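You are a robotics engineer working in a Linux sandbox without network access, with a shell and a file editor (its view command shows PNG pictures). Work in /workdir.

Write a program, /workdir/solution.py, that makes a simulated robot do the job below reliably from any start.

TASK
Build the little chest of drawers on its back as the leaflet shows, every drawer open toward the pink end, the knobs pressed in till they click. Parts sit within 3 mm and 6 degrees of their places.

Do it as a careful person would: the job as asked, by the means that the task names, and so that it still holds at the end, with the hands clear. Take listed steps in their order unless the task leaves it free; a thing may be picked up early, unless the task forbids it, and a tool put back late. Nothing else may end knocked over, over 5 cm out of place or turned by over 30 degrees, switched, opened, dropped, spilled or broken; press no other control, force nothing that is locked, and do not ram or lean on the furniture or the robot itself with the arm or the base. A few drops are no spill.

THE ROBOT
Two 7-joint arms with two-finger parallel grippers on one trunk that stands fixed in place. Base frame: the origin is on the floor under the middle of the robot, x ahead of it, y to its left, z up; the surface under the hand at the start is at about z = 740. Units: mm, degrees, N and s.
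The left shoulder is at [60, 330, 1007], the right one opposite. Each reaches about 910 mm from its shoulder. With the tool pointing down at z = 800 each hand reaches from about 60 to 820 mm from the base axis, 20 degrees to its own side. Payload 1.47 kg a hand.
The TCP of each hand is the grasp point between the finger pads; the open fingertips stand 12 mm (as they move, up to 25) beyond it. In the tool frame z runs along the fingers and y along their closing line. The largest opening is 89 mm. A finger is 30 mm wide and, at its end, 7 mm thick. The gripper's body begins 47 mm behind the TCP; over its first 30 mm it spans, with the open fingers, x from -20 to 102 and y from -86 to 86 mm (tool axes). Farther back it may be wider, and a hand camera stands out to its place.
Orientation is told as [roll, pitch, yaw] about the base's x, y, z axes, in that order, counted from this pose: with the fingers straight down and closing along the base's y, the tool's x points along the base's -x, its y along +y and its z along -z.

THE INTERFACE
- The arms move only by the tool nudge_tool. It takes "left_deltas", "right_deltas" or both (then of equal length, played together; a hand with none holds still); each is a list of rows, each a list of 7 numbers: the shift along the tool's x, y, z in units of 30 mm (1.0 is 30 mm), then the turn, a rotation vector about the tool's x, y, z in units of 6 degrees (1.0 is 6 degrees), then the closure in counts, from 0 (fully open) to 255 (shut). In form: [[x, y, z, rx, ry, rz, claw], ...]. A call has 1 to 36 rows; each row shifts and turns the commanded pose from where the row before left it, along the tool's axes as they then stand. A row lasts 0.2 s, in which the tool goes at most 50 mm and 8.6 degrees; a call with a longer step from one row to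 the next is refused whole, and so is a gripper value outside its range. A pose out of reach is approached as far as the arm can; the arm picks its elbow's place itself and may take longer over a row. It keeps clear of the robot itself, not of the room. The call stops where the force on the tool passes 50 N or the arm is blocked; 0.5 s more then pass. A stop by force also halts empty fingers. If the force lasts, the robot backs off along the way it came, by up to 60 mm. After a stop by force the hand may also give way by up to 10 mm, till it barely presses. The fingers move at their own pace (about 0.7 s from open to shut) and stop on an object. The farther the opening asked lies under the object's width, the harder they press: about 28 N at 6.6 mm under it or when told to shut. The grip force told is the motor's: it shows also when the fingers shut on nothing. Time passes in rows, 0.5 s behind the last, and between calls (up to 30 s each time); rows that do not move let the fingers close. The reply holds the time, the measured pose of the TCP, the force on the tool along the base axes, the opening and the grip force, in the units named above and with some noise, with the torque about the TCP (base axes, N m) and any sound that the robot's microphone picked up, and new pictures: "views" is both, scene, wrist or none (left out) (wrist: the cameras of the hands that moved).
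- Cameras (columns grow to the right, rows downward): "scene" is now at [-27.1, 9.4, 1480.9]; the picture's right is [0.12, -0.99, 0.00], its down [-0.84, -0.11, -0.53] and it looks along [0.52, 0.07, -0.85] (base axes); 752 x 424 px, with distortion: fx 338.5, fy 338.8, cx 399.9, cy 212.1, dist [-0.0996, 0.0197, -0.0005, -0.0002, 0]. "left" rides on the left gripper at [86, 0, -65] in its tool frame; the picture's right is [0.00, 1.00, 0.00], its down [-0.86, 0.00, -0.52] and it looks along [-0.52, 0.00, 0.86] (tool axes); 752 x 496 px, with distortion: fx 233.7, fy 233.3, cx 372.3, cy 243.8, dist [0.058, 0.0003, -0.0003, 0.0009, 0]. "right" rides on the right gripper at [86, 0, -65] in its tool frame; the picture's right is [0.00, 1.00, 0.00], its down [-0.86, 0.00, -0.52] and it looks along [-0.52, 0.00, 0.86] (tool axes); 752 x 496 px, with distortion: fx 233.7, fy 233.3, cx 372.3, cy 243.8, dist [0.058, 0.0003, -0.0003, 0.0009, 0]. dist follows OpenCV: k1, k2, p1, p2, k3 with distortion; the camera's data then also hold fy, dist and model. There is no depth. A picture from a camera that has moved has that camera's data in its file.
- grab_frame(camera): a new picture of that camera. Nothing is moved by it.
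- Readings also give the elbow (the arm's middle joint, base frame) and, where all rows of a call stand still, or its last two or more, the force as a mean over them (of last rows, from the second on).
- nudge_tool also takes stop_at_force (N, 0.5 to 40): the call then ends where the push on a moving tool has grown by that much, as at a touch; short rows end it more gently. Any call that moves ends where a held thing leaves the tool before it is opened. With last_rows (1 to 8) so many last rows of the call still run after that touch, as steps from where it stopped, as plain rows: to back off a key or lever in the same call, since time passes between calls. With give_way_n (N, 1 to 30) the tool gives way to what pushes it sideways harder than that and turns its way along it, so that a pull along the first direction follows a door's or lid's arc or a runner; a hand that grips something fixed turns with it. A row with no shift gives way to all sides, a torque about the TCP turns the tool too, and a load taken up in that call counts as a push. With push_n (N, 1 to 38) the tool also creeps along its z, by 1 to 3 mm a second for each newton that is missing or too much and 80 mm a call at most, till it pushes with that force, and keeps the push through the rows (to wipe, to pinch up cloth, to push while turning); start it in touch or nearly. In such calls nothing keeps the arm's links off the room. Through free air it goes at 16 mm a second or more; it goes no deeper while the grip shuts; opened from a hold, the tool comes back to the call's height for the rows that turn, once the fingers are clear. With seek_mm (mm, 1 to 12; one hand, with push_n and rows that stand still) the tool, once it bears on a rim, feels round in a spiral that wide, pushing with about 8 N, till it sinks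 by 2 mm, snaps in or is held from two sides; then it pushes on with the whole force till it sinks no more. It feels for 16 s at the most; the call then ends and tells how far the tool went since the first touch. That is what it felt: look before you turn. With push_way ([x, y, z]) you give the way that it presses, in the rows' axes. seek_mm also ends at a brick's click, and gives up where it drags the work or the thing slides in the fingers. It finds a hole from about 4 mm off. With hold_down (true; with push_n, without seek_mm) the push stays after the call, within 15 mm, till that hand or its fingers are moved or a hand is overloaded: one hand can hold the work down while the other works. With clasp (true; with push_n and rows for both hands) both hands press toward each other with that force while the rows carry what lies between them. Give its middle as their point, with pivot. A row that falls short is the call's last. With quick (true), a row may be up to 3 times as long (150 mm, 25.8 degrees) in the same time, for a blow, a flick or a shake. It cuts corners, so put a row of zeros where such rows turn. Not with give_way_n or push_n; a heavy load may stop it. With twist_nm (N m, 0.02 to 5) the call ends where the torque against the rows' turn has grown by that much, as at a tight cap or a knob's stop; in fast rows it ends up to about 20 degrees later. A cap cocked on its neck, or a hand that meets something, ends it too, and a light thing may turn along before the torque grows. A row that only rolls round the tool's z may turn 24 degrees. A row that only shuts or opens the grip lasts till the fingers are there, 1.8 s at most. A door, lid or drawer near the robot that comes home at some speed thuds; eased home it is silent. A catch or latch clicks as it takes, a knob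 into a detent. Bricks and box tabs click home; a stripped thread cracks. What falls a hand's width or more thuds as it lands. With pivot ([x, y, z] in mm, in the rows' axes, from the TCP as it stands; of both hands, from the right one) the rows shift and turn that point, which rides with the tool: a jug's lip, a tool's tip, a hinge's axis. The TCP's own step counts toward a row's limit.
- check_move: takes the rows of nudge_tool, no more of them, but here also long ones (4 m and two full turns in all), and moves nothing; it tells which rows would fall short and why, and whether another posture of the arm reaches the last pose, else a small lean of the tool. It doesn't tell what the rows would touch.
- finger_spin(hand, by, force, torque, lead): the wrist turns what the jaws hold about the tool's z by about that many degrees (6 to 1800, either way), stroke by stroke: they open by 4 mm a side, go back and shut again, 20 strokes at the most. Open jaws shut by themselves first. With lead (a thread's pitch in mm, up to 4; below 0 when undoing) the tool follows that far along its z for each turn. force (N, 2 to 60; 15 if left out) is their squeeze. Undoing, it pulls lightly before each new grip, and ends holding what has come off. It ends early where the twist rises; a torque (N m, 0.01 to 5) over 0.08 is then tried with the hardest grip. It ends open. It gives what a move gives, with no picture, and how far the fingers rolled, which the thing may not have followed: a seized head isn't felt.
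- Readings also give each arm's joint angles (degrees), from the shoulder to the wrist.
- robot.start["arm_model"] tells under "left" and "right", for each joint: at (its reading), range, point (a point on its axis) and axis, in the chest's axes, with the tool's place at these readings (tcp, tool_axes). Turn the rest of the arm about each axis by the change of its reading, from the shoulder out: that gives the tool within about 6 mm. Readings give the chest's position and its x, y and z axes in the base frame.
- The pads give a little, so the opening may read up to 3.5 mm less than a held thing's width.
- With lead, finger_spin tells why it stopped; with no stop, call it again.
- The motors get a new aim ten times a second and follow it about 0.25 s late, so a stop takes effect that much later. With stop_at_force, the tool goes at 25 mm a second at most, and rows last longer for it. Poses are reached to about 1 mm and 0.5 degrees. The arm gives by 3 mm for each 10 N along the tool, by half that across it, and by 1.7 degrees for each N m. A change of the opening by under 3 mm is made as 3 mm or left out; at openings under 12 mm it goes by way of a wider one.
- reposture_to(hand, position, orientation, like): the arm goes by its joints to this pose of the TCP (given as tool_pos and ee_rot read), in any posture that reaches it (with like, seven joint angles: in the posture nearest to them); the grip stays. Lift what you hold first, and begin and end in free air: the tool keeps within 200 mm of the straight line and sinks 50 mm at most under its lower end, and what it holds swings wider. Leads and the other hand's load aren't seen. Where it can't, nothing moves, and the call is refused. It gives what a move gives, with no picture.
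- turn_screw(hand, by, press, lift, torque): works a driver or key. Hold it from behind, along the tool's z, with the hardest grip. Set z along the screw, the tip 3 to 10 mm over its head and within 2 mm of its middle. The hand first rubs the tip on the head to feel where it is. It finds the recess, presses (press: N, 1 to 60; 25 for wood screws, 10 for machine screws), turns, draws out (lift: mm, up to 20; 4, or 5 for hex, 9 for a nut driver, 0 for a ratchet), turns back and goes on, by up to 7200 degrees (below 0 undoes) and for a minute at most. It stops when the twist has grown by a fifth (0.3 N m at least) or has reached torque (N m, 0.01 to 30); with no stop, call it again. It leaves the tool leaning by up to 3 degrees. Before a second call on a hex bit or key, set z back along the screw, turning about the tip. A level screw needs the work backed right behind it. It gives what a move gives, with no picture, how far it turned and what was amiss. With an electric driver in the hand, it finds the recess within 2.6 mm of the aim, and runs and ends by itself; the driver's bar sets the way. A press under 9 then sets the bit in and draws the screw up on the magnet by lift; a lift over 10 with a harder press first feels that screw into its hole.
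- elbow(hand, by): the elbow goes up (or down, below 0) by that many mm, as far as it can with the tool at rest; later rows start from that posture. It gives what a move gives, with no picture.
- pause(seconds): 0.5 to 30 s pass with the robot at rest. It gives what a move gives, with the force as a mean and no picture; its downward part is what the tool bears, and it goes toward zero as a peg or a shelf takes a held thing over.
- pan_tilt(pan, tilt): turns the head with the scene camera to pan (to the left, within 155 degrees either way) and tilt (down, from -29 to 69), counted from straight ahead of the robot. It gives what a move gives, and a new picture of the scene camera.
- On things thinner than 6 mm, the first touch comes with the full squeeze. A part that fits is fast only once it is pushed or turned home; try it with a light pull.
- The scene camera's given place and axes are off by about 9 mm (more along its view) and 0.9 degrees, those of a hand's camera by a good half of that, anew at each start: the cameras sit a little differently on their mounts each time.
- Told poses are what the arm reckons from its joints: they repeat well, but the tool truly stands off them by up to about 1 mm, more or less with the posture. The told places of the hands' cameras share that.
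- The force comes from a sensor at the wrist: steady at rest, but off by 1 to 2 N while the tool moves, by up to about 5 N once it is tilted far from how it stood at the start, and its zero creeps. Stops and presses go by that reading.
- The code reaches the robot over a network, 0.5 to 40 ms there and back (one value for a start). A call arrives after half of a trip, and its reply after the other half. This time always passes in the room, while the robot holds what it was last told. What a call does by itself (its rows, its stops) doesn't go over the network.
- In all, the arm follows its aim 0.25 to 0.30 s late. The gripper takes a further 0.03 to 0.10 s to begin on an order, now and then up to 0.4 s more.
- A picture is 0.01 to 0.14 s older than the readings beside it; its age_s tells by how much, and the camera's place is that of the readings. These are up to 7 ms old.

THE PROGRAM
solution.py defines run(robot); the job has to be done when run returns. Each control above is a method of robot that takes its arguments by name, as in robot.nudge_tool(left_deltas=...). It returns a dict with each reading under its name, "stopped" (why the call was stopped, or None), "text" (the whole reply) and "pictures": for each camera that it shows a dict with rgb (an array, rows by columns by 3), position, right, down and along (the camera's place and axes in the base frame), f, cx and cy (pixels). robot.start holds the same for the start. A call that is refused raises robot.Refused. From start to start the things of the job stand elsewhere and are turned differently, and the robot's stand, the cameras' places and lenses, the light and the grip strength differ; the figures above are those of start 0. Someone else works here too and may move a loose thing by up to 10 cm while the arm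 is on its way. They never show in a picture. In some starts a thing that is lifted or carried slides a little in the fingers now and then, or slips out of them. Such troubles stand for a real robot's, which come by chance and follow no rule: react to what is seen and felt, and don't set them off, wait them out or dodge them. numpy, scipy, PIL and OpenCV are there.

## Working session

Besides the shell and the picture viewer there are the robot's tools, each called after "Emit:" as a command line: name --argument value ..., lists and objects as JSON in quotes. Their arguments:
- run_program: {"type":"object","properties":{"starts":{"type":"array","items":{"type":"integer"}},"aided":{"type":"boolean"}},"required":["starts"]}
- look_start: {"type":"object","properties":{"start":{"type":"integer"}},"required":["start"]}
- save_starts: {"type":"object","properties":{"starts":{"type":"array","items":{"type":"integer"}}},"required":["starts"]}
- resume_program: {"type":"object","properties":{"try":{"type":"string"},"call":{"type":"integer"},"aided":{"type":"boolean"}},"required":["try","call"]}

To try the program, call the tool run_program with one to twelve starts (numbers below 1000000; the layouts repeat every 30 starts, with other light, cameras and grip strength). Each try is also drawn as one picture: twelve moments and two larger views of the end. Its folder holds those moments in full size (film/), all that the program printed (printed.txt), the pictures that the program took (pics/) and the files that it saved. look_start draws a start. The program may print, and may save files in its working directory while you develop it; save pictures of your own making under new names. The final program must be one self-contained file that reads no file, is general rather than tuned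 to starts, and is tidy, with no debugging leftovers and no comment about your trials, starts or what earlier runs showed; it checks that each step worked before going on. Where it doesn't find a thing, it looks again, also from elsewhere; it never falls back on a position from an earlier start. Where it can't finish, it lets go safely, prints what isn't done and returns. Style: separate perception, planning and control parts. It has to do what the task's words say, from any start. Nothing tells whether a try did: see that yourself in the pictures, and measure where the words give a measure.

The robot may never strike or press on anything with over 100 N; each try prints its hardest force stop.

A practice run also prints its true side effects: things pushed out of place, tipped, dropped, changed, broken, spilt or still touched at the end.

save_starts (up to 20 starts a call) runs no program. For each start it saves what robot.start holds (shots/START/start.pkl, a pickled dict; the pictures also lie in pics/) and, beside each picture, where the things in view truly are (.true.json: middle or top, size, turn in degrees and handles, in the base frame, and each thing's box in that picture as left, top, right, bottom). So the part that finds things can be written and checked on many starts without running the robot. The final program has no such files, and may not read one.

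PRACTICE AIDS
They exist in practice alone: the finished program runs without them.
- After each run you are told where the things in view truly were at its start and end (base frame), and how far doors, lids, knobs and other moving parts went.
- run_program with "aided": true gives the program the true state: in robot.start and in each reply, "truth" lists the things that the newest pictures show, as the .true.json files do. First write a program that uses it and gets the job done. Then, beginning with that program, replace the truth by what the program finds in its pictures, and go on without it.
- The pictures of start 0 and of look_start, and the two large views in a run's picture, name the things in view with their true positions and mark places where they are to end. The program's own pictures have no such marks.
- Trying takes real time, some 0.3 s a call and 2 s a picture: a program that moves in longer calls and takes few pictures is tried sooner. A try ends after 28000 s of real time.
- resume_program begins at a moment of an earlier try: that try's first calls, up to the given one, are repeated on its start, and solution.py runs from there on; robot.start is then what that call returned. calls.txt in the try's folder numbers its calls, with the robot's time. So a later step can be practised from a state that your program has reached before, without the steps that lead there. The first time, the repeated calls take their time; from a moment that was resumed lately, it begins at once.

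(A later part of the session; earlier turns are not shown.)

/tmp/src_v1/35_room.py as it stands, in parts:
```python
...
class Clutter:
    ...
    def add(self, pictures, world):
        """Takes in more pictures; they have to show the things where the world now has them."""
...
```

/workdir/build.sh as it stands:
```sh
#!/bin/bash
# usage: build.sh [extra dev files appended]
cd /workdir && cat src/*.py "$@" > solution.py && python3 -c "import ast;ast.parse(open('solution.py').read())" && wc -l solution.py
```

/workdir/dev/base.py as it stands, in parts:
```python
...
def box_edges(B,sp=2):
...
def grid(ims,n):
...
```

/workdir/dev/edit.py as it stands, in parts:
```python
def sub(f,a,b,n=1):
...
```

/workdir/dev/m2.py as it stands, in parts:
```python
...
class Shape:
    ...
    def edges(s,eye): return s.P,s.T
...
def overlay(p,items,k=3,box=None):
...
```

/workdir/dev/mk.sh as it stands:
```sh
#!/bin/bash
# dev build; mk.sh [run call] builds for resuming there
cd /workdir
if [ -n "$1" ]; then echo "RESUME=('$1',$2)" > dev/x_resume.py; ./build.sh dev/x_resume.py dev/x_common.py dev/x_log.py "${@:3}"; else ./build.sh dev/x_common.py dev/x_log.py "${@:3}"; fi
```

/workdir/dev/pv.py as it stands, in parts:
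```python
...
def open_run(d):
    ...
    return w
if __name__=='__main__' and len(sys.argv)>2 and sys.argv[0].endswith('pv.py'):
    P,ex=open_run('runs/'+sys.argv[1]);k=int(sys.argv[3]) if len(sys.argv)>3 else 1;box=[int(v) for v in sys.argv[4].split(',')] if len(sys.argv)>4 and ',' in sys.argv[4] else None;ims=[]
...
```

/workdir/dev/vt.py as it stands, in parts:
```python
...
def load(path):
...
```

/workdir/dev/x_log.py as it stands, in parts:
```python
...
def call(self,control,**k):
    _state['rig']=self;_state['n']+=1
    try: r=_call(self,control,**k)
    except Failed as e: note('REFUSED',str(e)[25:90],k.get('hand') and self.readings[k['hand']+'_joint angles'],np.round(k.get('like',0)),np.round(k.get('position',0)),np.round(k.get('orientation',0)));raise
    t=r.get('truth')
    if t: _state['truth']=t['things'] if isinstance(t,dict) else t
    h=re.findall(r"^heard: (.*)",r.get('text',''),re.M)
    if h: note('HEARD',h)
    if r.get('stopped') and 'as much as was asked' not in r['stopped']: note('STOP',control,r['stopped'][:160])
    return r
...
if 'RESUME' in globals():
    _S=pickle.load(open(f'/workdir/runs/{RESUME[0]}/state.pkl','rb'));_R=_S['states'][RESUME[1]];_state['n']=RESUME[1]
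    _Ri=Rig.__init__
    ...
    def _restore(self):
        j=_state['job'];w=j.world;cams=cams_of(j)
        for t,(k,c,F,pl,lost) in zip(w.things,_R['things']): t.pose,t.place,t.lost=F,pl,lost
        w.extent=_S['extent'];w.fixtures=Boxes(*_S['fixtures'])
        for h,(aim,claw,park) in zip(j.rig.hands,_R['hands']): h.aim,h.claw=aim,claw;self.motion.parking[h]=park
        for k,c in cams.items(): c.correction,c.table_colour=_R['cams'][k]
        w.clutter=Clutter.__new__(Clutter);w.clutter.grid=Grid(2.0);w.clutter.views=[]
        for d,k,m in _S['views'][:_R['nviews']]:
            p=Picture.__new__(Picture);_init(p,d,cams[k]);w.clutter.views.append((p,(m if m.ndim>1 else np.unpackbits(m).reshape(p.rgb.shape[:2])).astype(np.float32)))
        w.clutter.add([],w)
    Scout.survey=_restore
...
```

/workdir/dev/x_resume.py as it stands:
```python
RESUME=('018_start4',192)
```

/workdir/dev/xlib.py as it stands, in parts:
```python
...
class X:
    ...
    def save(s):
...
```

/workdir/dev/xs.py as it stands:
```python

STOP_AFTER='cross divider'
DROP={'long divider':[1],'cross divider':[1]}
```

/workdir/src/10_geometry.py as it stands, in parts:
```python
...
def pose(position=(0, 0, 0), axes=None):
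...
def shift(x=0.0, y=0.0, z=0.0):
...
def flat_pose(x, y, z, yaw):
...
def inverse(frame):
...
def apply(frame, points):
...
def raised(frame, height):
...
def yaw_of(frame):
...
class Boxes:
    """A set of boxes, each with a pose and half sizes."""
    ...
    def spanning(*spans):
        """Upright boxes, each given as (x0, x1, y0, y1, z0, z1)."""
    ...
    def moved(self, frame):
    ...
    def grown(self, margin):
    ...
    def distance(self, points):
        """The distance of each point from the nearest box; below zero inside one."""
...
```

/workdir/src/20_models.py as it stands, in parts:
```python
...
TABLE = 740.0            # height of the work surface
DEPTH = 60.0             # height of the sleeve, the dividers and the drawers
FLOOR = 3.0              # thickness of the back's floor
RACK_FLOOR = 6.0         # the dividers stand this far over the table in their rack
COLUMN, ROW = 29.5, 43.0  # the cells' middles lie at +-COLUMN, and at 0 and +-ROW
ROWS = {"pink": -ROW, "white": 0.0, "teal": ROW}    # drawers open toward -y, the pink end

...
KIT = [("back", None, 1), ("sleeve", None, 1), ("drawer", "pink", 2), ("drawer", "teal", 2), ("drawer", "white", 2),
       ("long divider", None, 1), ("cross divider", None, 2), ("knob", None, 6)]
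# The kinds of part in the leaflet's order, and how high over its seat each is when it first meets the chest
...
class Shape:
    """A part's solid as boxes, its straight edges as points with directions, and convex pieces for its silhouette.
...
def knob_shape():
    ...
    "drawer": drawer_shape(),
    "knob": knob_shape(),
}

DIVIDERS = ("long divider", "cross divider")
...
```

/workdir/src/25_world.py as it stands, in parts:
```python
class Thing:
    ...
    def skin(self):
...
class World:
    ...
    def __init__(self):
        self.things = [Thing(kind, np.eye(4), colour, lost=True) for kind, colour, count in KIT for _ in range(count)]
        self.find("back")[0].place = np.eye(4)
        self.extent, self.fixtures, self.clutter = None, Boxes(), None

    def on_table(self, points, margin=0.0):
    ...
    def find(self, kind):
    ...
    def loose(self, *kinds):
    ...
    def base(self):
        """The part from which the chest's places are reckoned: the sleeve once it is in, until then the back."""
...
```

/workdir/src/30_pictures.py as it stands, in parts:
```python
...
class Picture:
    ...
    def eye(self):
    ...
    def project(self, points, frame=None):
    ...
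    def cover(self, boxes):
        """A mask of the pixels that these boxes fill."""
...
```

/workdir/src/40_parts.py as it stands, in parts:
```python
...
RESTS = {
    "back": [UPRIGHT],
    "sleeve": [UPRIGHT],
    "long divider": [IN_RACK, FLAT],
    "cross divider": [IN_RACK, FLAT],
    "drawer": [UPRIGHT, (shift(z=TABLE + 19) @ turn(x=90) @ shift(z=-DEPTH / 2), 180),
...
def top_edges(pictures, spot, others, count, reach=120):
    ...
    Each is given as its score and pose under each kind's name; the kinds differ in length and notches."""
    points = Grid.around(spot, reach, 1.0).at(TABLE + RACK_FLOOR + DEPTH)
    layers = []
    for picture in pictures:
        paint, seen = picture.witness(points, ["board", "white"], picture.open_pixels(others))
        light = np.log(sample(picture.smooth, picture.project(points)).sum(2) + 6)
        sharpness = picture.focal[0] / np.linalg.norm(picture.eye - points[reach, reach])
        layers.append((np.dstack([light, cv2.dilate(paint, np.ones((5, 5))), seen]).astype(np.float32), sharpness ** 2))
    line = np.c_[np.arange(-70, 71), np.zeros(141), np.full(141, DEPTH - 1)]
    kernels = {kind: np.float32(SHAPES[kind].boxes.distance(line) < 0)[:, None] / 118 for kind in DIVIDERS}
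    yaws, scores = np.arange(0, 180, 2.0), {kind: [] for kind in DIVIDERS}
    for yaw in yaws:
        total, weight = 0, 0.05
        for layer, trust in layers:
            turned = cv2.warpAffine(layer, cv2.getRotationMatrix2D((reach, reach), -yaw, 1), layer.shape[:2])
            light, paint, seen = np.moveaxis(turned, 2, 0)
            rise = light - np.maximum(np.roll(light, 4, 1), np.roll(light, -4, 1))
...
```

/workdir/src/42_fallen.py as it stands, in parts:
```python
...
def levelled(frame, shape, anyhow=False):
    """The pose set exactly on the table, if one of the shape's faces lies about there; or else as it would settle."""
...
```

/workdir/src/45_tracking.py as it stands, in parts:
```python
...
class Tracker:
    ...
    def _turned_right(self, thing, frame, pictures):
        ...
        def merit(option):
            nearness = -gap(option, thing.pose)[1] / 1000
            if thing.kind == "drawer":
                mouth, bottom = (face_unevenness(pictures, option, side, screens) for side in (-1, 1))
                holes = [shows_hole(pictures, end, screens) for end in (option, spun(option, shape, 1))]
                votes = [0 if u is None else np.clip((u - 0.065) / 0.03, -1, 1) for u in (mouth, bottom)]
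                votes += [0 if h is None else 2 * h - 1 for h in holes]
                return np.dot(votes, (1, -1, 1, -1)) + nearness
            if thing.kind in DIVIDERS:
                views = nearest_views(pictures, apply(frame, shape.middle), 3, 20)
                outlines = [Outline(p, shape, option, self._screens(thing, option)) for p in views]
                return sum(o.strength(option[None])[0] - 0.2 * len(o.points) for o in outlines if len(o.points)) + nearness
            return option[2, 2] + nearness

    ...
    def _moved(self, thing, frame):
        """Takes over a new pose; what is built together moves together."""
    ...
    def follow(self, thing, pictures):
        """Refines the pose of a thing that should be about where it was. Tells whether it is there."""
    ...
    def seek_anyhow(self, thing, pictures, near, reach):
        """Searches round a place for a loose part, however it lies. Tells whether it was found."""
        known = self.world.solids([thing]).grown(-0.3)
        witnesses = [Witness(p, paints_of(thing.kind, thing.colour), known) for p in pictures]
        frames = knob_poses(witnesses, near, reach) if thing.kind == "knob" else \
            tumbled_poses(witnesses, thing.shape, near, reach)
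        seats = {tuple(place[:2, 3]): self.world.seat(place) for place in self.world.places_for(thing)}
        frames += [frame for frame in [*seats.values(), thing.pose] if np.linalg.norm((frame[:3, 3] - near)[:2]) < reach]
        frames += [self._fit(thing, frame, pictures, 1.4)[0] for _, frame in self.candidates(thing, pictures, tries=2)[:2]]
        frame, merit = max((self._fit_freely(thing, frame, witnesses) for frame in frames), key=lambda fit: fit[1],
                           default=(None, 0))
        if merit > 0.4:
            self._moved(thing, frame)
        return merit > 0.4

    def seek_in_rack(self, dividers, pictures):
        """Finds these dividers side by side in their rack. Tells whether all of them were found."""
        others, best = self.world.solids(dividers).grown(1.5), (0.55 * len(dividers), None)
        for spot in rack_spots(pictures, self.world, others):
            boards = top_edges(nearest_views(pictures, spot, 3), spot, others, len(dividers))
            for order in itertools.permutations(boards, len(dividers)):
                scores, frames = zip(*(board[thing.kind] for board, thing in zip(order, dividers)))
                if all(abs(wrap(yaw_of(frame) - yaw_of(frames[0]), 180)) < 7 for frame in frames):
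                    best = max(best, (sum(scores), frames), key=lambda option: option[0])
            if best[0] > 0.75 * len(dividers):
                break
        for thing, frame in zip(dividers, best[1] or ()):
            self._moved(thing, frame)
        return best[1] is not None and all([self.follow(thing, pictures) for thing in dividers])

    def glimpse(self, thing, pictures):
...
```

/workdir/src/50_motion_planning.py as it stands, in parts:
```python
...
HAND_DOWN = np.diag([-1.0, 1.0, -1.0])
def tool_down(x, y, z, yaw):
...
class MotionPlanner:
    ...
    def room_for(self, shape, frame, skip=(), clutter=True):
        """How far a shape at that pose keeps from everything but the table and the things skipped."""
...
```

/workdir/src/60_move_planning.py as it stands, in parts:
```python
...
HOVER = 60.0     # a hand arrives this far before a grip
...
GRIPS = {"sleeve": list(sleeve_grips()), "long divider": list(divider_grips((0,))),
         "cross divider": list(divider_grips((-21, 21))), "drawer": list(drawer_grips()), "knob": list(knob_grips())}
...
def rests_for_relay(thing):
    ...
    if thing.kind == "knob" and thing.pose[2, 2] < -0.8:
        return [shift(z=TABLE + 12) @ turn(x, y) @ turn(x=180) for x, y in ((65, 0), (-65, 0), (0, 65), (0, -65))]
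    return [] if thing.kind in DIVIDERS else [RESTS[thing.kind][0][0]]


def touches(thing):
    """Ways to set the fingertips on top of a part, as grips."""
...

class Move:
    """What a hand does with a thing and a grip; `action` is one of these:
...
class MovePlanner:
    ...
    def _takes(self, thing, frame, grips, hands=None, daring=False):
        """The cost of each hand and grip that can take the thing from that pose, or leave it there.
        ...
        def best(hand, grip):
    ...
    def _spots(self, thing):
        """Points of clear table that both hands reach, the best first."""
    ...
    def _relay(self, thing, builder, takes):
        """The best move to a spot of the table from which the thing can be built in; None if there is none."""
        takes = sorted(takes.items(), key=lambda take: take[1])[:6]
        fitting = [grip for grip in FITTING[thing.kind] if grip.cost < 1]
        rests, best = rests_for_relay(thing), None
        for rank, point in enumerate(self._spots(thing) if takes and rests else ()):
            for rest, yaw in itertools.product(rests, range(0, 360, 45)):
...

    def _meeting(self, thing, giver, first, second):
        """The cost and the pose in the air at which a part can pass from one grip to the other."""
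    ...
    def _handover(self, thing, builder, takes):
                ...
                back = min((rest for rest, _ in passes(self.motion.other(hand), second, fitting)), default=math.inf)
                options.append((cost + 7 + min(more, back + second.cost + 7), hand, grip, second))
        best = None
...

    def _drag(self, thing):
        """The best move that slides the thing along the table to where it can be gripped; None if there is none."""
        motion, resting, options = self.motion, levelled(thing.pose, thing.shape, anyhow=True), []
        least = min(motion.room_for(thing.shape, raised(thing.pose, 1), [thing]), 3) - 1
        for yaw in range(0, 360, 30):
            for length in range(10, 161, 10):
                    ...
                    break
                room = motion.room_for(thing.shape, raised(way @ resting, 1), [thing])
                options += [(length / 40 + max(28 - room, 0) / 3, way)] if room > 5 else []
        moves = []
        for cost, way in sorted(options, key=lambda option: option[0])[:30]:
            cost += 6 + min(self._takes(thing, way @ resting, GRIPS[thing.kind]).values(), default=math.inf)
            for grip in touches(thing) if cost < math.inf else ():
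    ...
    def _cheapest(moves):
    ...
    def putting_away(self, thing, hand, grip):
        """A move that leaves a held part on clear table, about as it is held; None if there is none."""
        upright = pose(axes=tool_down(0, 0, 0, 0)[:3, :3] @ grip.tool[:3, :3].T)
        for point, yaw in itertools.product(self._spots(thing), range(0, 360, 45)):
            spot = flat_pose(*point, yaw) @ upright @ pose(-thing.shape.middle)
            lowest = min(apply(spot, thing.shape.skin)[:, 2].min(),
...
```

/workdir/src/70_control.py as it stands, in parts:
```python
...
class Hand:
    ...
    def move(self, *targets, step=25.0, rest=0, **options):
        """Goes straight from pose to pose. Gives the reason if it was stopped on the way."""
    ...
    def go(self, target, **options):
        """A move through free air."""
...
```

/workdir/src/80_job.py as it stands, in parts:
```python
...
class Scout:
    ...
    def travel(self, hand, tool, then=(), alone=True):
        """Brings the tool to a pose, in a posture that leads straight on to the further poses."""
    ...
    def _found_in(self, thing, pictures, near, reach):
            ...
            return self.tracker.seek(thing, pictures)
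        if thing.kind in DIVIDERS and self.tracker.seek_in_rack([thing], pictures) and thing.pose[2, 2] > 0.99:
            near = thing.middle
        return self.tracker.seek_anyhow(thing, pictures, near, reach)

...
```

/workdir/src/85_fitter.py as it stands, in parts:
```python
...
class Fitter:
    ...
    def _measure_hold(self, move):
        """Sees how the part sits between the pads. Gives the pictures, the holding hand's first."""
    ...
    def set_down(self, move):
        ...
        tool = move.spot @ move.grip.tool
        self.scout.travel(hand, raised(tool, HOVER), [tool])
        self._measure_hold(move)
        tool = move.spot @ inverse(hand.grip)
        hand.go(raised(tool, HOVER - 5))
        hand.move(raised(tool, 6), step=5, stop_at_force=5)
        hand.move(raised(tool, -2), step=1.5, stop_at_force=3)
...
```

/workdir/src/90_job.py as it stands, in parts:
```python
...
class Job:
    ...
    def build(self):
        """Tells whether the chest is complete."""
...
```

View /workdir/v/a.png

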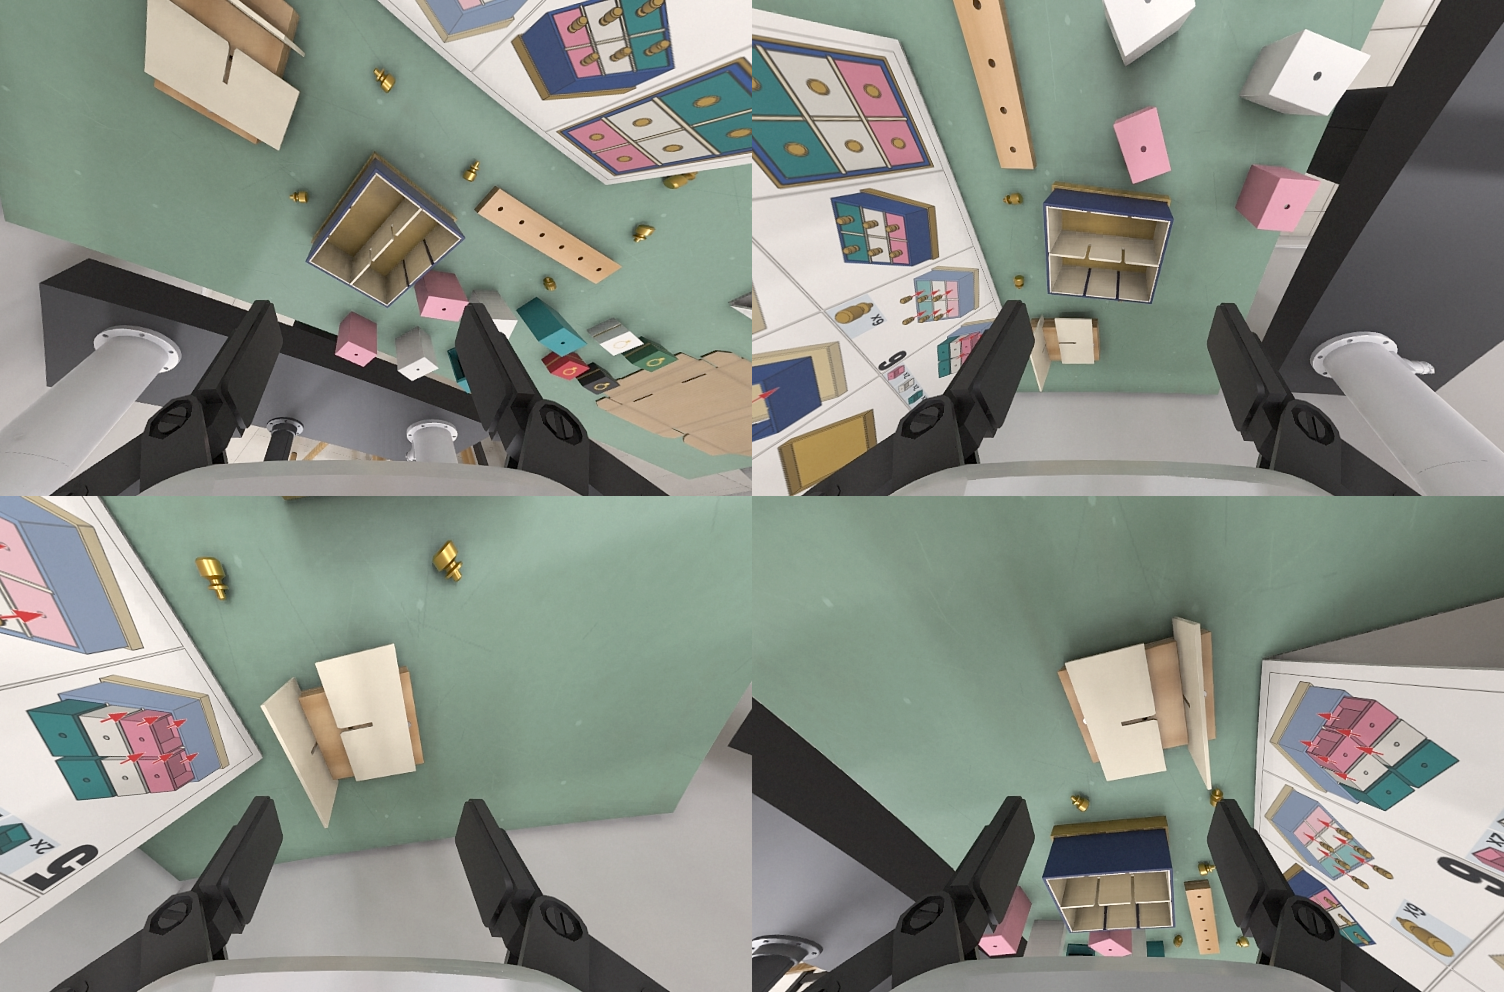

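```bash
cd /workdir && cat dev/base.py dev/x_common.py | head -100; python3 - <<'E'
import json,glob
d=json.load(open(sorted(glob.glob('shots/6/pics/*scene*.true.json'))[0]))
t=d['things'] if isinstance(d,dict) else d
print([ (x.get('name'),x.get('size')) for x in t])
E
```

```text
import glob,sys,pickle,json,time,os
os.chdir('/workdir')
for _f in sorted(glob.glob('src/*.py')): exec(compile(open(_f).read(),_f,'exec'))
sys.path.insert(0,'dev'); import vt
np.set_printoptions(suppress=True,precision=2,linewidth=170)
def overlay(p,items,k=2,box=None,gamma=1):
    im=cv2.resize(p.rgb,None,fx=k,fy=k,interpolation=cv2.INTER_CUBIC)
    if gamma!=1: im=(255*(im/255.)**gamma).astype(np.uint8)
    for it in items:
        if isinstance(it,np.ndarray): uv=p.project(it);col=(255,255,0)
        else: o=Outline(p,*it);uv=p.project(apply(it[1],o.points));col=(255,0,0)
        for u in uv: cv2.circle(im,(int(round((u[0]+.5)*k-.5)),int(round((u[1]+.5)*k-.5))),1 if k>2 else 0,col,-1)
    if box: im=im[box[1]*k:box[3]*k,box[0]*k:box[2]*k]
    return im
def box_edges(B,sp=2):
    out=[]
    for F,h in zip(B.frames,B.halves):
        for a,b in np.array(wire_box(h[0],h[1],-h[2],h[2])):
            out.append(apply(F,np.linspace(a,b,int(np.linalg.norm(a-b)/sp)+2)))
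    return np.concatenate(out)
def grid(ims,n):
    h=max(i.shape[0] for i in ims);w=max(i.shape[1] for i in ims)
    ims=[np.pad(i,((0,h-i.shape[0]),(0,w-i.shape[1]),(0,0))) for i in ims]
    ims=ims+[ims[0]*0]*(-len(ims)%n)
    return np.vstack([np.hstack(ims[i:i+n]) for i in range(0,len(ims),n)])
exec(open('dev/x_common.py').read())
def load_run(d):
    """pictures of a run in the order taken, with fresh cameras"""
    log,extra=pickle.load(open(d+'/log.pkl','rb'));cams={k:Camera() for k in ('scene','left','right')};out=[]
    files=[(f[:-5],np.array(json.load(open(f))['position'])) for f in sorted(glob.glob(d+'/pics/*.json')) if 'true' not in f]
    k=0
    for e in log:
        c=[i for i,(f,p) in enumerate(files) if np.abs(p-e['position']).max()<.06 and (i>=k or 'pics/000' in f)]
        if not c: out.append(None);continue
        f=files[c[0]][0];k=max(k,c[0]+1);name=f.split('_')[-1]
        p=Picture(vt.load(f),cams[name],e['tool'],Boxes(*e['screens']));p.name=name;p.file=f;p.logged=e['correction'];p.index=len(out);out.append(p)
    return out,cams,extra
PCOL=dict(table=(0,90,0),pink=(255,100,200),white=(255,255,255),teal=(0,220,220),blue=(40,40,255),board=(200,180,120),brass=(255,60,0),gold=(255,220,0))
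def paintview(p):
    h,w=p.rgb.shape[:2];px=np.stack(np.meshgrid(np.arange(w),np.arange(h)),-1).astype(np.float32);o=np.zeros((h,w,3))
    for k,c in PCOL.items():
        m=p.painted(px,[k])[...,None];o=o*(1-m)+m*c
    return o.astype(np.uint8)
def load_cal(d):
    P,cams,tr=load_run(d);c,th=pickle.load(open(d+'/cal.pkl','rb'))
    for k in c: cams[k].correction=c[k]
    w=World();w.things=[Thing(k,F,col) for k,col,F in th];return P,cams,w

import pickle
np.set_printoptions(suppress=True,precision=2,linewidth=200)
KINDS={'gold chest back':'back','blue chest sleeve':'sleeve','two-slot divider':'long divider','one-slot divider':'cross divider','drawer knob':'knob'}
def truth_things(items):
    out=[]
    for t in items:
        c=np.array(t['centre'],float);n=t['name']
        if n=='drawer knob':
            a=rotation((0,0,t['yaw']))[:,0];F=pose(c-6.5*a,np.array([UP,np.cross(-a,UP),-a]).T);out.append(Thing('knob',F))
        elif n in KINDS or n.endswith('little drawer'):
            k=KINDS.get(n,'drawer');out.append(Thing(k,flat_pose(c[0],c[1],c[2]-t['size'][2]/2,t['yaw']),n.split()[0] if k=='drawer' else None))
    return out
def truth_world(items):
    w=World();w.things=[];seen=set()
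    for t in truth_things(items):
        key=tuple(np.round(t.middle))
        if key not in seen: seen.add(key);w.things.append(t)
    l=w.find('long divider');x0,y0=l[0].pose[:2,3] if l else (489,300)
    w.fixtures=Boxes.spanning((-400,1400,y0+180,y0+400,0,2500),(x0+39,x0+79,y0-520,y0-302,740,752))+Boxes.spanning((0,200,-203,203,0,290)).moved(shift(x0+130,y0-142,740)@turn(y=25))
    return w
def travel(pl,h,target,also=()):
    q,c=pl.stance(h,[target,*also],h.opening,h.cargo)
    if q is None: print('no stance',h.side,target[:3,3]);return False
    r=pl.route(h,q)
    if r is None: print('no route');return False
    t0=h.rig.readings['time_s']
    for k,j in enumerate(r):
        s=h.reposture(j,target if k==len(r)-1 else None)
        if s or np.abs(h.joints-j).max()>4: print('  rep',s,j,h.joints-j)
    print(h.side,'at',target[:3,3],'q',np.round(q),'cost %.1f'%c,'n',len(r),'dt %.1f'%(h.rig.readings['time_s']-t0))
    return True
def err(h,T=None):
    T=h.aim if T is None else T
    return np.r_[h.tool[:3,3]-T[:3,3],rotation_vector(h.tool[:3,:3]@T[:3,:3].T)]
LOG=[]
_init=Picture.__init__
def _logged(self,data,camera,tool=None,screens=None):
    _init(self,data,camera,tool,screens);self.index=len(LOG)
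    LOG.append(dict(position=np.array(data['position']),tool=tool,screens=(self.screens.frames,self.screens.halves),correction=camera.correction.copy()))
def dump_log(extra=None): pickle.dump((LOG,extra),open('log.pkl','wb'))
Picture.__init__=_logged
[('gold chest back', [132.0, 143.0, 16.0]), ('blue chest sleeve', [125.0, 136.0, 60.0]), ('two-slot divider', [129.0, 3.0, 60.0]), ('one-slot divider', [118.0, 3.0, 60.0]), ('one-slot divider', [118.0, 3.0, 60.0]), ('pink little drawer', [54.0, 38.0, 60.0]), ('pink little drawer', [54.0, 38.0, 60.0]), ('white little drawer', [54.0, 38.0, 60.0]), ('white little drawer', [54.0, 38.0, 60.0]), ('teal little drawer', [54.0, 38.0, 60.0]), ('teal little drawer', [54.0, 38.0, 60.0]), ('drawer knob', [14.0, 14.0, 22.0]), ('drawer knob', [14.0, 14.0, 22.0]), ('drawer knob', [14.0, 14.0, 22.0]), ('drawer knob', [14.0, 14.0, 22.0]), ('drawer knob', [14.0, 14.0, 22.0])]
```

```bash
cd /workdir && cat > /tmp/r1.py <<'E'
exec(open('/workdir/dev/pv.py').read().split("if __name__")[0])
P,ex=open_run('runs/026_start6');ims=[]
B=Boxes.spanning((539.2-19.5,539.2+92.5,300.6-48,300.6+48,740,760))
for i in (31,32,81,82):
    p=P[i];c=p.project(np.array([[575,300,750.]]))[0].astype(int)
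    box=[max(c[0]-130,0),max(c[1]-110,0),c[0]+130,c[1]+110]
    ims.append(overlay(p,[box_edges(B,4)],3,box,0.8))
vt.save('v/a.png',grid(ims,2))
E
python3 /tmp/r1.py
```

```text
(no output)
```

View /workdir/v/a.png

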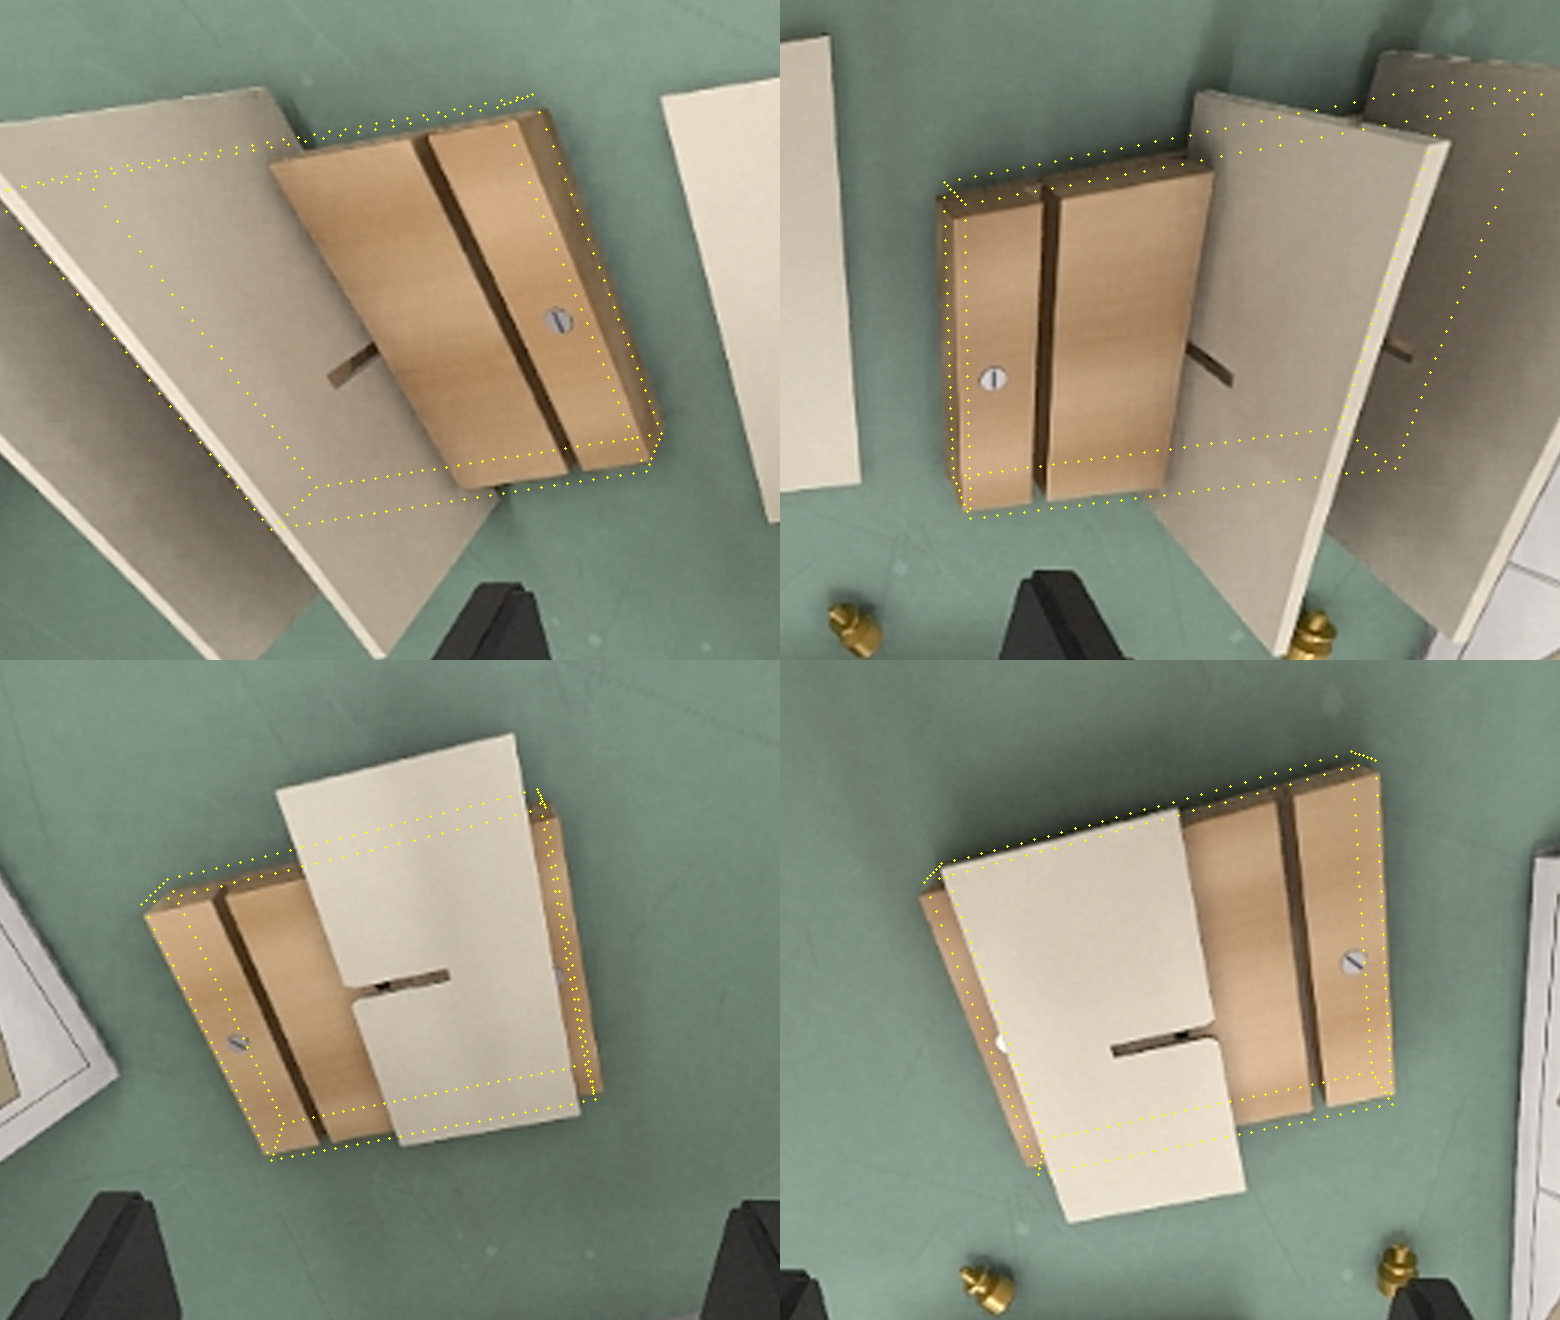

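```bash
cd /workdir && cat dev/edit.py && python3 - <<'E'
exec(open('/workdir/dev/edit.py').read())
sub('20','''RACK_FLOOR = 6.0         # the dividers stand this far over the table in their rack
''','''RACK_FLOOR = 6.0         # the dividers stand this far over the table in their rack
RACK_PITCH = 36.5        # and this far apart
''')
sub('20','''("knob", None, 6)]''','''("knob", None, 6), ("rack", None, 1)]''')
sub('20','''    "knob": knob_shape(),
''','''    "knob": knob_shape(),
    "rack": Shape(Boxes.spanning((-45, 45, -56.5, 56.5, 0, 20)), []),
''')
sub('25','''        self.find("back")[0].place = np.eye(4)
''','''        self.find("back")[0].place = np.eye(4)
        self.rack = self.find("rack")[0]
''')
sub('40','''    line = np.c_[np.arange(-70, 71)''','''    if not layers:
        return []
    line = np.c_[np.arange(-70, 71)''')
sub('45','''        frames += [frame for frame in [*seats.values(), thing.pose] if''','''        slots = [self.world.rack.pose @ shift(0, k * RACK_PITCH, RACK_FLOOR) for k in (-1, 0, 1) if thing.kind in DIVIDERS]
        frames += [frame for frame in [*seats.values(), *slots, thing.pose] if''')
sub('45','''        return best[1] is not None and all([self.follow(thing, pictures) for thing in dividers])
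''','''        found = best[1] is not None and all([self.follow(thing, pictures) for thing in dividers])
        if found and len(dividers) == 3:
            middle = np.mean([thing.middle for thing in dividers], 0)
            self._moved(self.world.rack, flat_pose(*middle[:2], TABLE, yaw_of(dividers[0].pose)))
        return found
''')
sub('80','''        if thing.kind in DIVIDERS and self.tracker.seek_in_rack([thing], pictures) and thing.pose[2, 2] > 0.99:
            near = thing.middle
        return''','''        if thing.kind in DIVIDERS and self.world.rack.lost:
            unseen = [t for t in self.world.loose(*DIVIDERS) if t.lost]
            if self.tracker.seek_in_rack(unseen or [thing], pictures):
                return True
        return''')
# relay onto the chest's corner
sub('60','''    def _meeting(self''','''    def _perch(self, thing, takes):
        """The best move that lays a board over a corner of the chest, where the fingers can reach well past its edges."""
        deep, moves = [grip for grip in GRIPS[thing.kind] if grip.width == DEPTH and not grip.bears], []
        for (hand, grip), cost in sorted((take for take in takes.items() if take[0][1].bears), key=lambda take: take[1])[:3]:
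            for x, y, yaw in itertools.product((1, -1), (1, -1), (0, 180)):
                corner = self.world.base.pose @ flat_pose(48 * x, 54 * y, DEPTH + 1.5, yaw - 45 * x * y)
                spot = corner @ as_held(thing, grip)
                more = self._takes(thing, spot, [grip], [hand]).get((hand, grip), math.inf)
                more += min(self._takes(thing, spot, deep, [hand]).values(), default=math.inf)
                moves.append(Move("set down", cost + more + np.linalg.norm(corner[:3, 3] - thing.middle) / 100 + 4,
                                  thing, hand, grip, spot=spot))
        return self._cheapest(moves)

    def _meeting(self''')
sub('60','''def touches(thing):''','''def as_held(thing, grip):
    """A part's pose about its middle when the hand that has it points straight down."""
    return pose(axes=HAND_DOWN @ grip.tool[:3, :3].T) @ pose(-thing.shape.middle)


def touches(thing):''')
sub('60','''        upright = pose(axes=tool_down(0, 0, 0, 0)[:3, :3] @ grip.tool[:3, :3].T)
''','')
sub('60','''flat_pose(*point, yaw) @ upright @ pose(-thing.shape.middle)''','''flat_pose(*point, yaw) @ as_held(thing, grip)''')
sub('60','''    return [] if thing.kind in DIVIDERS else [RESTS[thing.kind][0][0]]''','''    return [RESTS[thing.kind][0][0]]''')
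sub('60','''        takes = sorted(takes.items(), key=lambda take: take[1])[:6]
        fitting''','''        if thing.kind in DIVIDERS:
            return self._perch(thing, takes)
        takes = sorted(takes.items(), key=lambda take: take[1])[:6]
        fitting''')
sub('60','''self._spots(thing) if takes and rests else ()''','''self._spots(thing) if takes else ()''')
sub('60','''options.append((cost + 7 + min(more''','''options.append((cost + 7 + 10 * grip.bears + min(more''')
sub('60','''    def _drag(self, thing):
        """The best move that slides the thing along the table to where it can be gripped; None if there is none."""
        motion, resting, options = self.motion, levelled(thing.pose, thing.shape, anyhow=True), []
''','''    def _drag(self, thing):
        """The best move that slides the thing to where it can be gripped, on what bears it or on the table; or None."""
        motion, options, solids = self.motion, [], self.world.solids([thing])
        under = np.array([(*(thing.middle[:2] + (x, y)), thing.skin[:, 2].min() - 3) for x in (-12, 12) for y in (-12, 12)])
''')
sub('60','''                room = motion.room_for(thing.shape, raised(way @ resting, 1), [thing])
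                options += [(length / 40 + max(28 - room, 0) / 3, way)] if room > 5 else []
        moves = []
        for cost, way in sorted(options, key=lambda option: option[0])[:30]:
            cost += 6 + min(self._takes(thing, way @ resting, GRIPS[thing.kind]).values(), default=math.inf)''','''                resting = levelled(way @ thing.pose, thing.shape, anyhow=True)
                room = motion.room_for(thing.shape, raised(resting, 1), [thing])
                if solids.distance(apply(way, under)).max() < 0:
                    options.append((length / 40, way, way @ thing.pose))
                elif room > 5:
                    options.append((length / 40 + max(28 - room, 0) / 3, way, resting))
        moves = []
        for cost, way, resting in sorted(options, key=lambda option: option[0])[:50]:
            cost += 6 + min(self._takes(thing, resting, GRIPS[thing.kind]).values(), default=math.inf)''')
sub('85','''        self.scout.travel(hand, raised(tool, HOVER), [tool])
        self._measure_hold(move)
        tool = move.spot @ inverse(hand.grip)
        hand.go(raised(tool, HOVER - 5))
        hand.move(raised(tool, 6), step=5, stop_at_force=5)''','''        self.scout.travel(hand, raised(tool, 35), [tool])
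        if not move.grip.bears:
            self._measure_hold(move)
            tool = move.spot @ inverse(hand.grip)
            hand.go(raised(tool, 33))
        hand.move(raised(tool, 6), step=5, stop_at_force=5)''')
E
python3 - <<'E'
s=open('/workdir/dev/x_log.py').read()
s=s.replace("        w.extent=_S['extent']","""        if len(_R['things'])<len(w.things):
            D=[F for k,c,F,pl,lost in _S['states'][min(_S['states'])]['things'] if k in DIVIDERS];w.rack.pose=flat_pose(*np.mean(D,0)[:2,3],TABLE,yaw_of(D[0]));w.rack.lost=False
        w.extent=_S['extent']""")
s=s.replace("        w.clutter.add([],w)","""        if len(_R['things'])<len(w.things):
            w.clutter.views=[(p,m*(1-p.cover(w.rack.shape.boxes.grown(2.5).moved(w.rack.pose)))) for p,m in w.clutter.views]
        w.clutter.add([],w)""")
open('/workdir/dev/x_log.py','w').write(s)
s=open('/workdir/dev/pv.py').read()
s=s.replace("w.things.append(t)\n    return w","w.things.append(t)\n    w.rack=(w.find('rack') or [w.rack])[0]\n    return w")
open('/workdir/dev/pv.py','w').write(s)
E
printf "STOP_AFTER='cross divider'\nDROP={}\n" > dev/xs.py; dev/mk.sh 026_start6 258 dev/xs.py; grep -n "^ *25[6-9]" runs/026_start6/calls.txt | cut -c1-150
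```

```text
def sub(f,a,b,n=1):
    f='/workdir/'+(f if '/' in f else [x for x in __import__('glob').glob('src/*.py',root_dir='/workdir') if x.startswith('src/'+f)][0])
    s=open(f).read();assert s.count(a)>=1,(f,a);assert n==0 or s.count(a)==1,('ambiguous',f,a);open(f,'w').write(s.replace(a,b))
2858 solution.py
256:256 560.0 s nudge_tool
257:257 560.8 s nudge_tool
258:258 562.3 s nudge_tool
259:259 563.0 s nudge_tool
```

```bash
cd /workdir && grep -nE " 52[4-7]\.[0-9] s" runs/026_start6/calls.txt; grep -nE " 41[7-9]\.[0-9] s" runs/026_start7/calls.txt; grep -nE " 2(49|50)\.[0-9] s" runs/026_start8/calls.txt;  grep -nE " 41[1-5]\.[0-9] s" runs/026_start6/calls.txt
```

```text
252:252 525.6 s reposture_to
253:253 526.4 s nudge_tool
202:202 417.9 s reposture_to
203:203 418.7 s nudge_tool
109:109 249.2 s reposture_to
110:110 249.9 s nudge_tool
191:191 413.1 s reposture_to
192:192 414.4 s reposture_to
193:193 415.2 s nudge_tool
```

```bash
cd /workdir && sed -i "s/except Failed as e: note('REFUSED'/except Failed as e: _state['n']-=1;note('REFUSED'/" dev/x_log.py && dev/mk.sh 026_start6 258 dev/xs.py
```

```text
2858 solution.py
```

Emit:
resume_program --try "026_start6" --call 253 --aided true

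```text
start 6: the program ran to its end; ended at 1186 s after 320 calls; force stops 0; side effects: none; picture: runs/027_start6/film.png
truly, at the start (base frame, mm): gold chest back middle [495.0, 86.0, 748.0], turned -96.0 degrees; blue chest sleeve middle [378.0, 324.0, 770.0], turned 84.0 degrees; two-slot divider middle [539.0, 300.0, 776.0], turned -90.0 degrees; one-slot divider middle [576.0, 300.0, 776.0], turned -90.0 degrees; one-slot divider middle [612.0, 300.0, 776.0], turned -90.0 degrees; pink little drawer middle [309.0, 19.0, 770.0], turned -95.0 degrees; pink little drawer middle [456.0, -36.0, 770.0], turned -70.0 degrees; white little drawer middle [327.0, -85.0, 770.0], turned -17.0 degrees; white little drawer middle [459.0, -129.0, 770.0], turned 28.0 degrees; teal little drawer middle [350.0, -190.0, 770.0], turned 159.0 degrees; teal little drawer middle [492.0, -218.0, 770.0], turned -96.0 degrees; drawer knob middle [634.0, 169.0, 747.0], turned 82.0 degrees; drawer knob middle [613.0, 34.0, 747.0], turned 9.0 degrees; drawer knob middle [480.0, 197.0, 747.0], turned 120.0 degrees; drawer knob middle [544.0, -177.0, 747.0], turned 62.0 degrees; drawer knob middle [655.0, -204.0, 747.0], turned -153.0 degrees
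truly, at the end (base frame, mm): gold chest back middle [495.0, 86.0, 748.0], turned -97.0 degrees; blue chest sleeve middle [495.0, 86.0, 773.0], turned 84.0 degrees; two-slot divider middle [495.0, 86.0, 773.0], turned -7.0 degrees; one-slot divider middle [553.0, 130.0, 804.0], turned 128.0 degrees; one-slot divider middle [474.0, 89.0, 773.0], turned -96.0 degrees; pink little drawer middle [309.0, 19.0, 770.0], turned -95.0 degrees; pink little drawer middle [456.0, -36.0, 770.0], turned -70.0 degrees; white little drawer middle [327.0, -85.0, 770.0], turned -17.0 degrees; white little drawer middle [459.0, -129.0, 770.0], turned 28.0 degrees; teal little drawer middle [350.0, -190.0, 770.0], turned 159.0 degrees; teal little drawer middle [492.0, -218.0, 770.0], turned -96.0 degrees; drawer knob middle [634.0, 169.0, 747.0], turned 82.0 degrees; drawer knob middle [613.0, 34.0, 747.0], turned 9.0 degrees; drawer knob middle [480.0, 197.0, 747.0], turned 120.0 degrees; drawer knob middle [544.0, -177.0, 747.0], turned 62.0 degrees; drawer knob middle [655.0, -204.0, 747.0], turned -153.0 degrees
Not built in: pink drawer, pink drawer, teal drawer, teal drawer, white drawer, white drawer, cross divider, knob, knob, knob, knob, knob, knob
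```

```bash
cd /workdir && cat > dev/lg.sh <<'E'
#!/bin/bash
# lg.sh run [from] [count]: the log without the routine lines
grep -vE "follow|seek |STATE|calibrated|free err|  at |height " /workdir/runs/$1/dev.txt | sed -E 's/cpu +[0-9]+ //; s/ P\[.*//; s/ +/ /g' | tail -n +${2:-1} | head -${3:-60} | cut -c1-170
E
chmod +x dev/lg.sh; dev/lg.sh 027_start6
```

```text
 258 526s p-1 PLAN build in cross divider [613.35 300.73 776.04] left g2 c0.0 place [ 0. 21.5] 0
 267 544s p1 shut 3.1 g22.3
 274 555s p3 held2 cross divider d[ 0.13 0. -0.69 -0.2 -0. 0.12] terr [-0.29 0.67 0.68] -0.0
 277 559s p5 held2 cross divider d[ 0.06 -0.16 0.21 0.02 0.07 0.04] terr [0.57 0.07 0.25] -0.1
 285 572s p6 PLAN set down cross divider [555.03 291.69 761.61] left g39 c13.5 spot [531.13 110.05 804.48]
 296 598s p8 shut 59.8 g19.5
 302 608s p8 guard 3 stop err[ 0.68 -0.2 2.76 0. 0. 0.05] F[-0.1 0.1 1.2]
 315 628s p11 anyhow cross divider True [554.74 128.84 805.09] up[ 0. -1. 0.] terr [-0.26 0.84 1.09] 0.4
 322 648s p13 anyhow cross divider True [554.91 128.92 804.94] up[-0. -1. 0.01] terr [-0.09 0.92 0.94] 0.2
 322 648s p13 PLAN set down cross divider [554.91 128.92 804.94] right g39 c11.2 spot [530.85 110.26 804.48]
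 334 678s p15 shut 59.8 g20.1
 354 711s p18 anyhow cross divider True [553.58 130.58 804.92] up[ 0. -1. 0.01] terr [-0.42 0.58 0.92] 0.3
 361 731s p20 anyhow cross divider True [553.76 130.61 804.8 ] up[-0. -1. 0.01] terr [-0.24 0.61 0.8 ] 0.1
 361 731s p20 PLAN set down cross divider [553.76 130.61 804.8 ] right g39 c11.2 spot [531.02 110.05 804.49]
 373 760s p22 shut 59.8 g19.0
 393 794s p25 anyhow cross divider True [554.32 130.21 804.98] up[-0. -1. 0.] terr [0.32 1.21 0.98] -0.3
 400 814s p27 anyhow cross divider True [554.4 130.27 804.88] up[-0. -1. -0.] terr [0.4 1.27 0.88] -0.5
 400 814s p27 PLAN set down cross divider [554.4 130.27 804.88] right g39 c11.2 spot [530.9 110.09 804.49]
 412 841s p29 shut 59.8 g19.7
 432 875s p32 anyhow cross divider True [553.57 130.79 805.09] up[-0. -1. 0.01] terr [-0.43 0.79 1.09] 0.5
 439 894s p34 anyhow cross divider True [553.66 130.99 804.87] up[-0. -1. 0.01] terr [-0.34 0.99 0.87] 0.4
 439 894s p34 PLAN set down cross divider [553.66 130.99 804.87] right g39 c11.3 spot [530.91 110.11 804.49]
 451 924s p36 shut 59.8 g19.6
 471 958s p39 anyhow cross divider True [553.77 130.11 805.02] up[-0. -1. 0.01] terr [-0.23 1.11 1.02] 0.5
 478 977s p41 anyhow cross divider True [554.03 130.17 804.82] up[-0. -1. 0.01] terr [0.03 1.17 0.82] 0.3
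 478 977s p41 PLAN set down cross divider [554.03 130.17 804.82] right g39 c11.2 spot [530.98 110.11 804.5 ]
 490 1006s p43 shut 59.8 g19.4
 510 1039s p46 anyhow cross divider True [554.07 130.01 805.27] up[ 0. -1. 0.] terr [0.07 1.01 1.27] 0.4
 517 1058s p48 anyhow cross divider True [554.02 130.17 804.96] up[-0. -1. 0.01] terr [0.02 1.17 0.96] 0.3
 517 1058s p48 PLAN set down cross divider [554.02 130.17 804.96] right g39 c11.2 spot [530.89 110.24 804.5 ]
 529 1087s p50 shut 59.8 g19.4
 549 1121s p53 anyhow cross divider True [553.34 130.97 805.24] up[ 0. -1. 0.] terr [-0.66 0.97 1.24] 0.4
 556 1140s p55 anyhow cross divider True [553.54 131.18 804.93] up[-0. -1. 0.] terr [-0.46 1.18 0.93] 0.2
 556 1140s p55 PLAN set down cross divider [553.54 131.18 804.93] right g39 c11.3 spot [530.97 110.25 804.51]
 568 1170s p57 shut 59.8 g20.0
 578 1186s p57 END ['pink drawer', 'pink drawer', 'teal drawer', 'teal drawer', 'white drawer', 'white drawer', 'cross divider', 'knob', 'knob', 'knob', 'knob', 'knob', '
```

```bash
cd /workdir && python3 - <<'E'
exec(open('/workdir/dev/edit.py').read())
sub('60','''thing.middle) / 100 + 4,''','''thing.middle) / 100 + 13,''')
sub('60','''10 * grip.bears''','''16 * grip.bears''')
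E
dev/mk.sh 027_start6 322 dev/xs.py; grep -nE " 64[78]\.[0-9] s" runs/027_start6/calls.txt
```

```text
2858 solution.py
317:317 647.6 s nudge_tool
```

```bash
cd /workdir && cat > dev/mk.sh <<'E'
#!/bin/bash
# dev build; mk.sh [run key] builds for resuming there and prints the call to resume at
cd /workdir
if [ -n "$1" ]; then
c=$(python3 -c "
import pickle
t=pickle.load(open('runs/$1/state.pkl','rb'))['states'][$2]['readings']['time_s']
print(min((abs(float(l.split()[1])-t),int(l.split()[0])) for l in open('runs/$1/calls.txt') if l.split()[0].isdigit())[1])")
echo "RESUME=('$1',$2,$c)" > dev/x_resume.py; echo call $c; ./build.sh dev/x_resume.py dev/x_common.py dev/x_log.py "${@:3}"; else ./build.sh dev/x_common.py dev/x_log.py "${@:3}"; fi
E
sed -i "s/_state\['n'\]=RESUME\[1\]/_state['n']=RESUME[2]/" dev/x_log.py; dev/mk.sh 027_start6 322 dev/xs.py
```

```text
call 317
2858 solution.py
```

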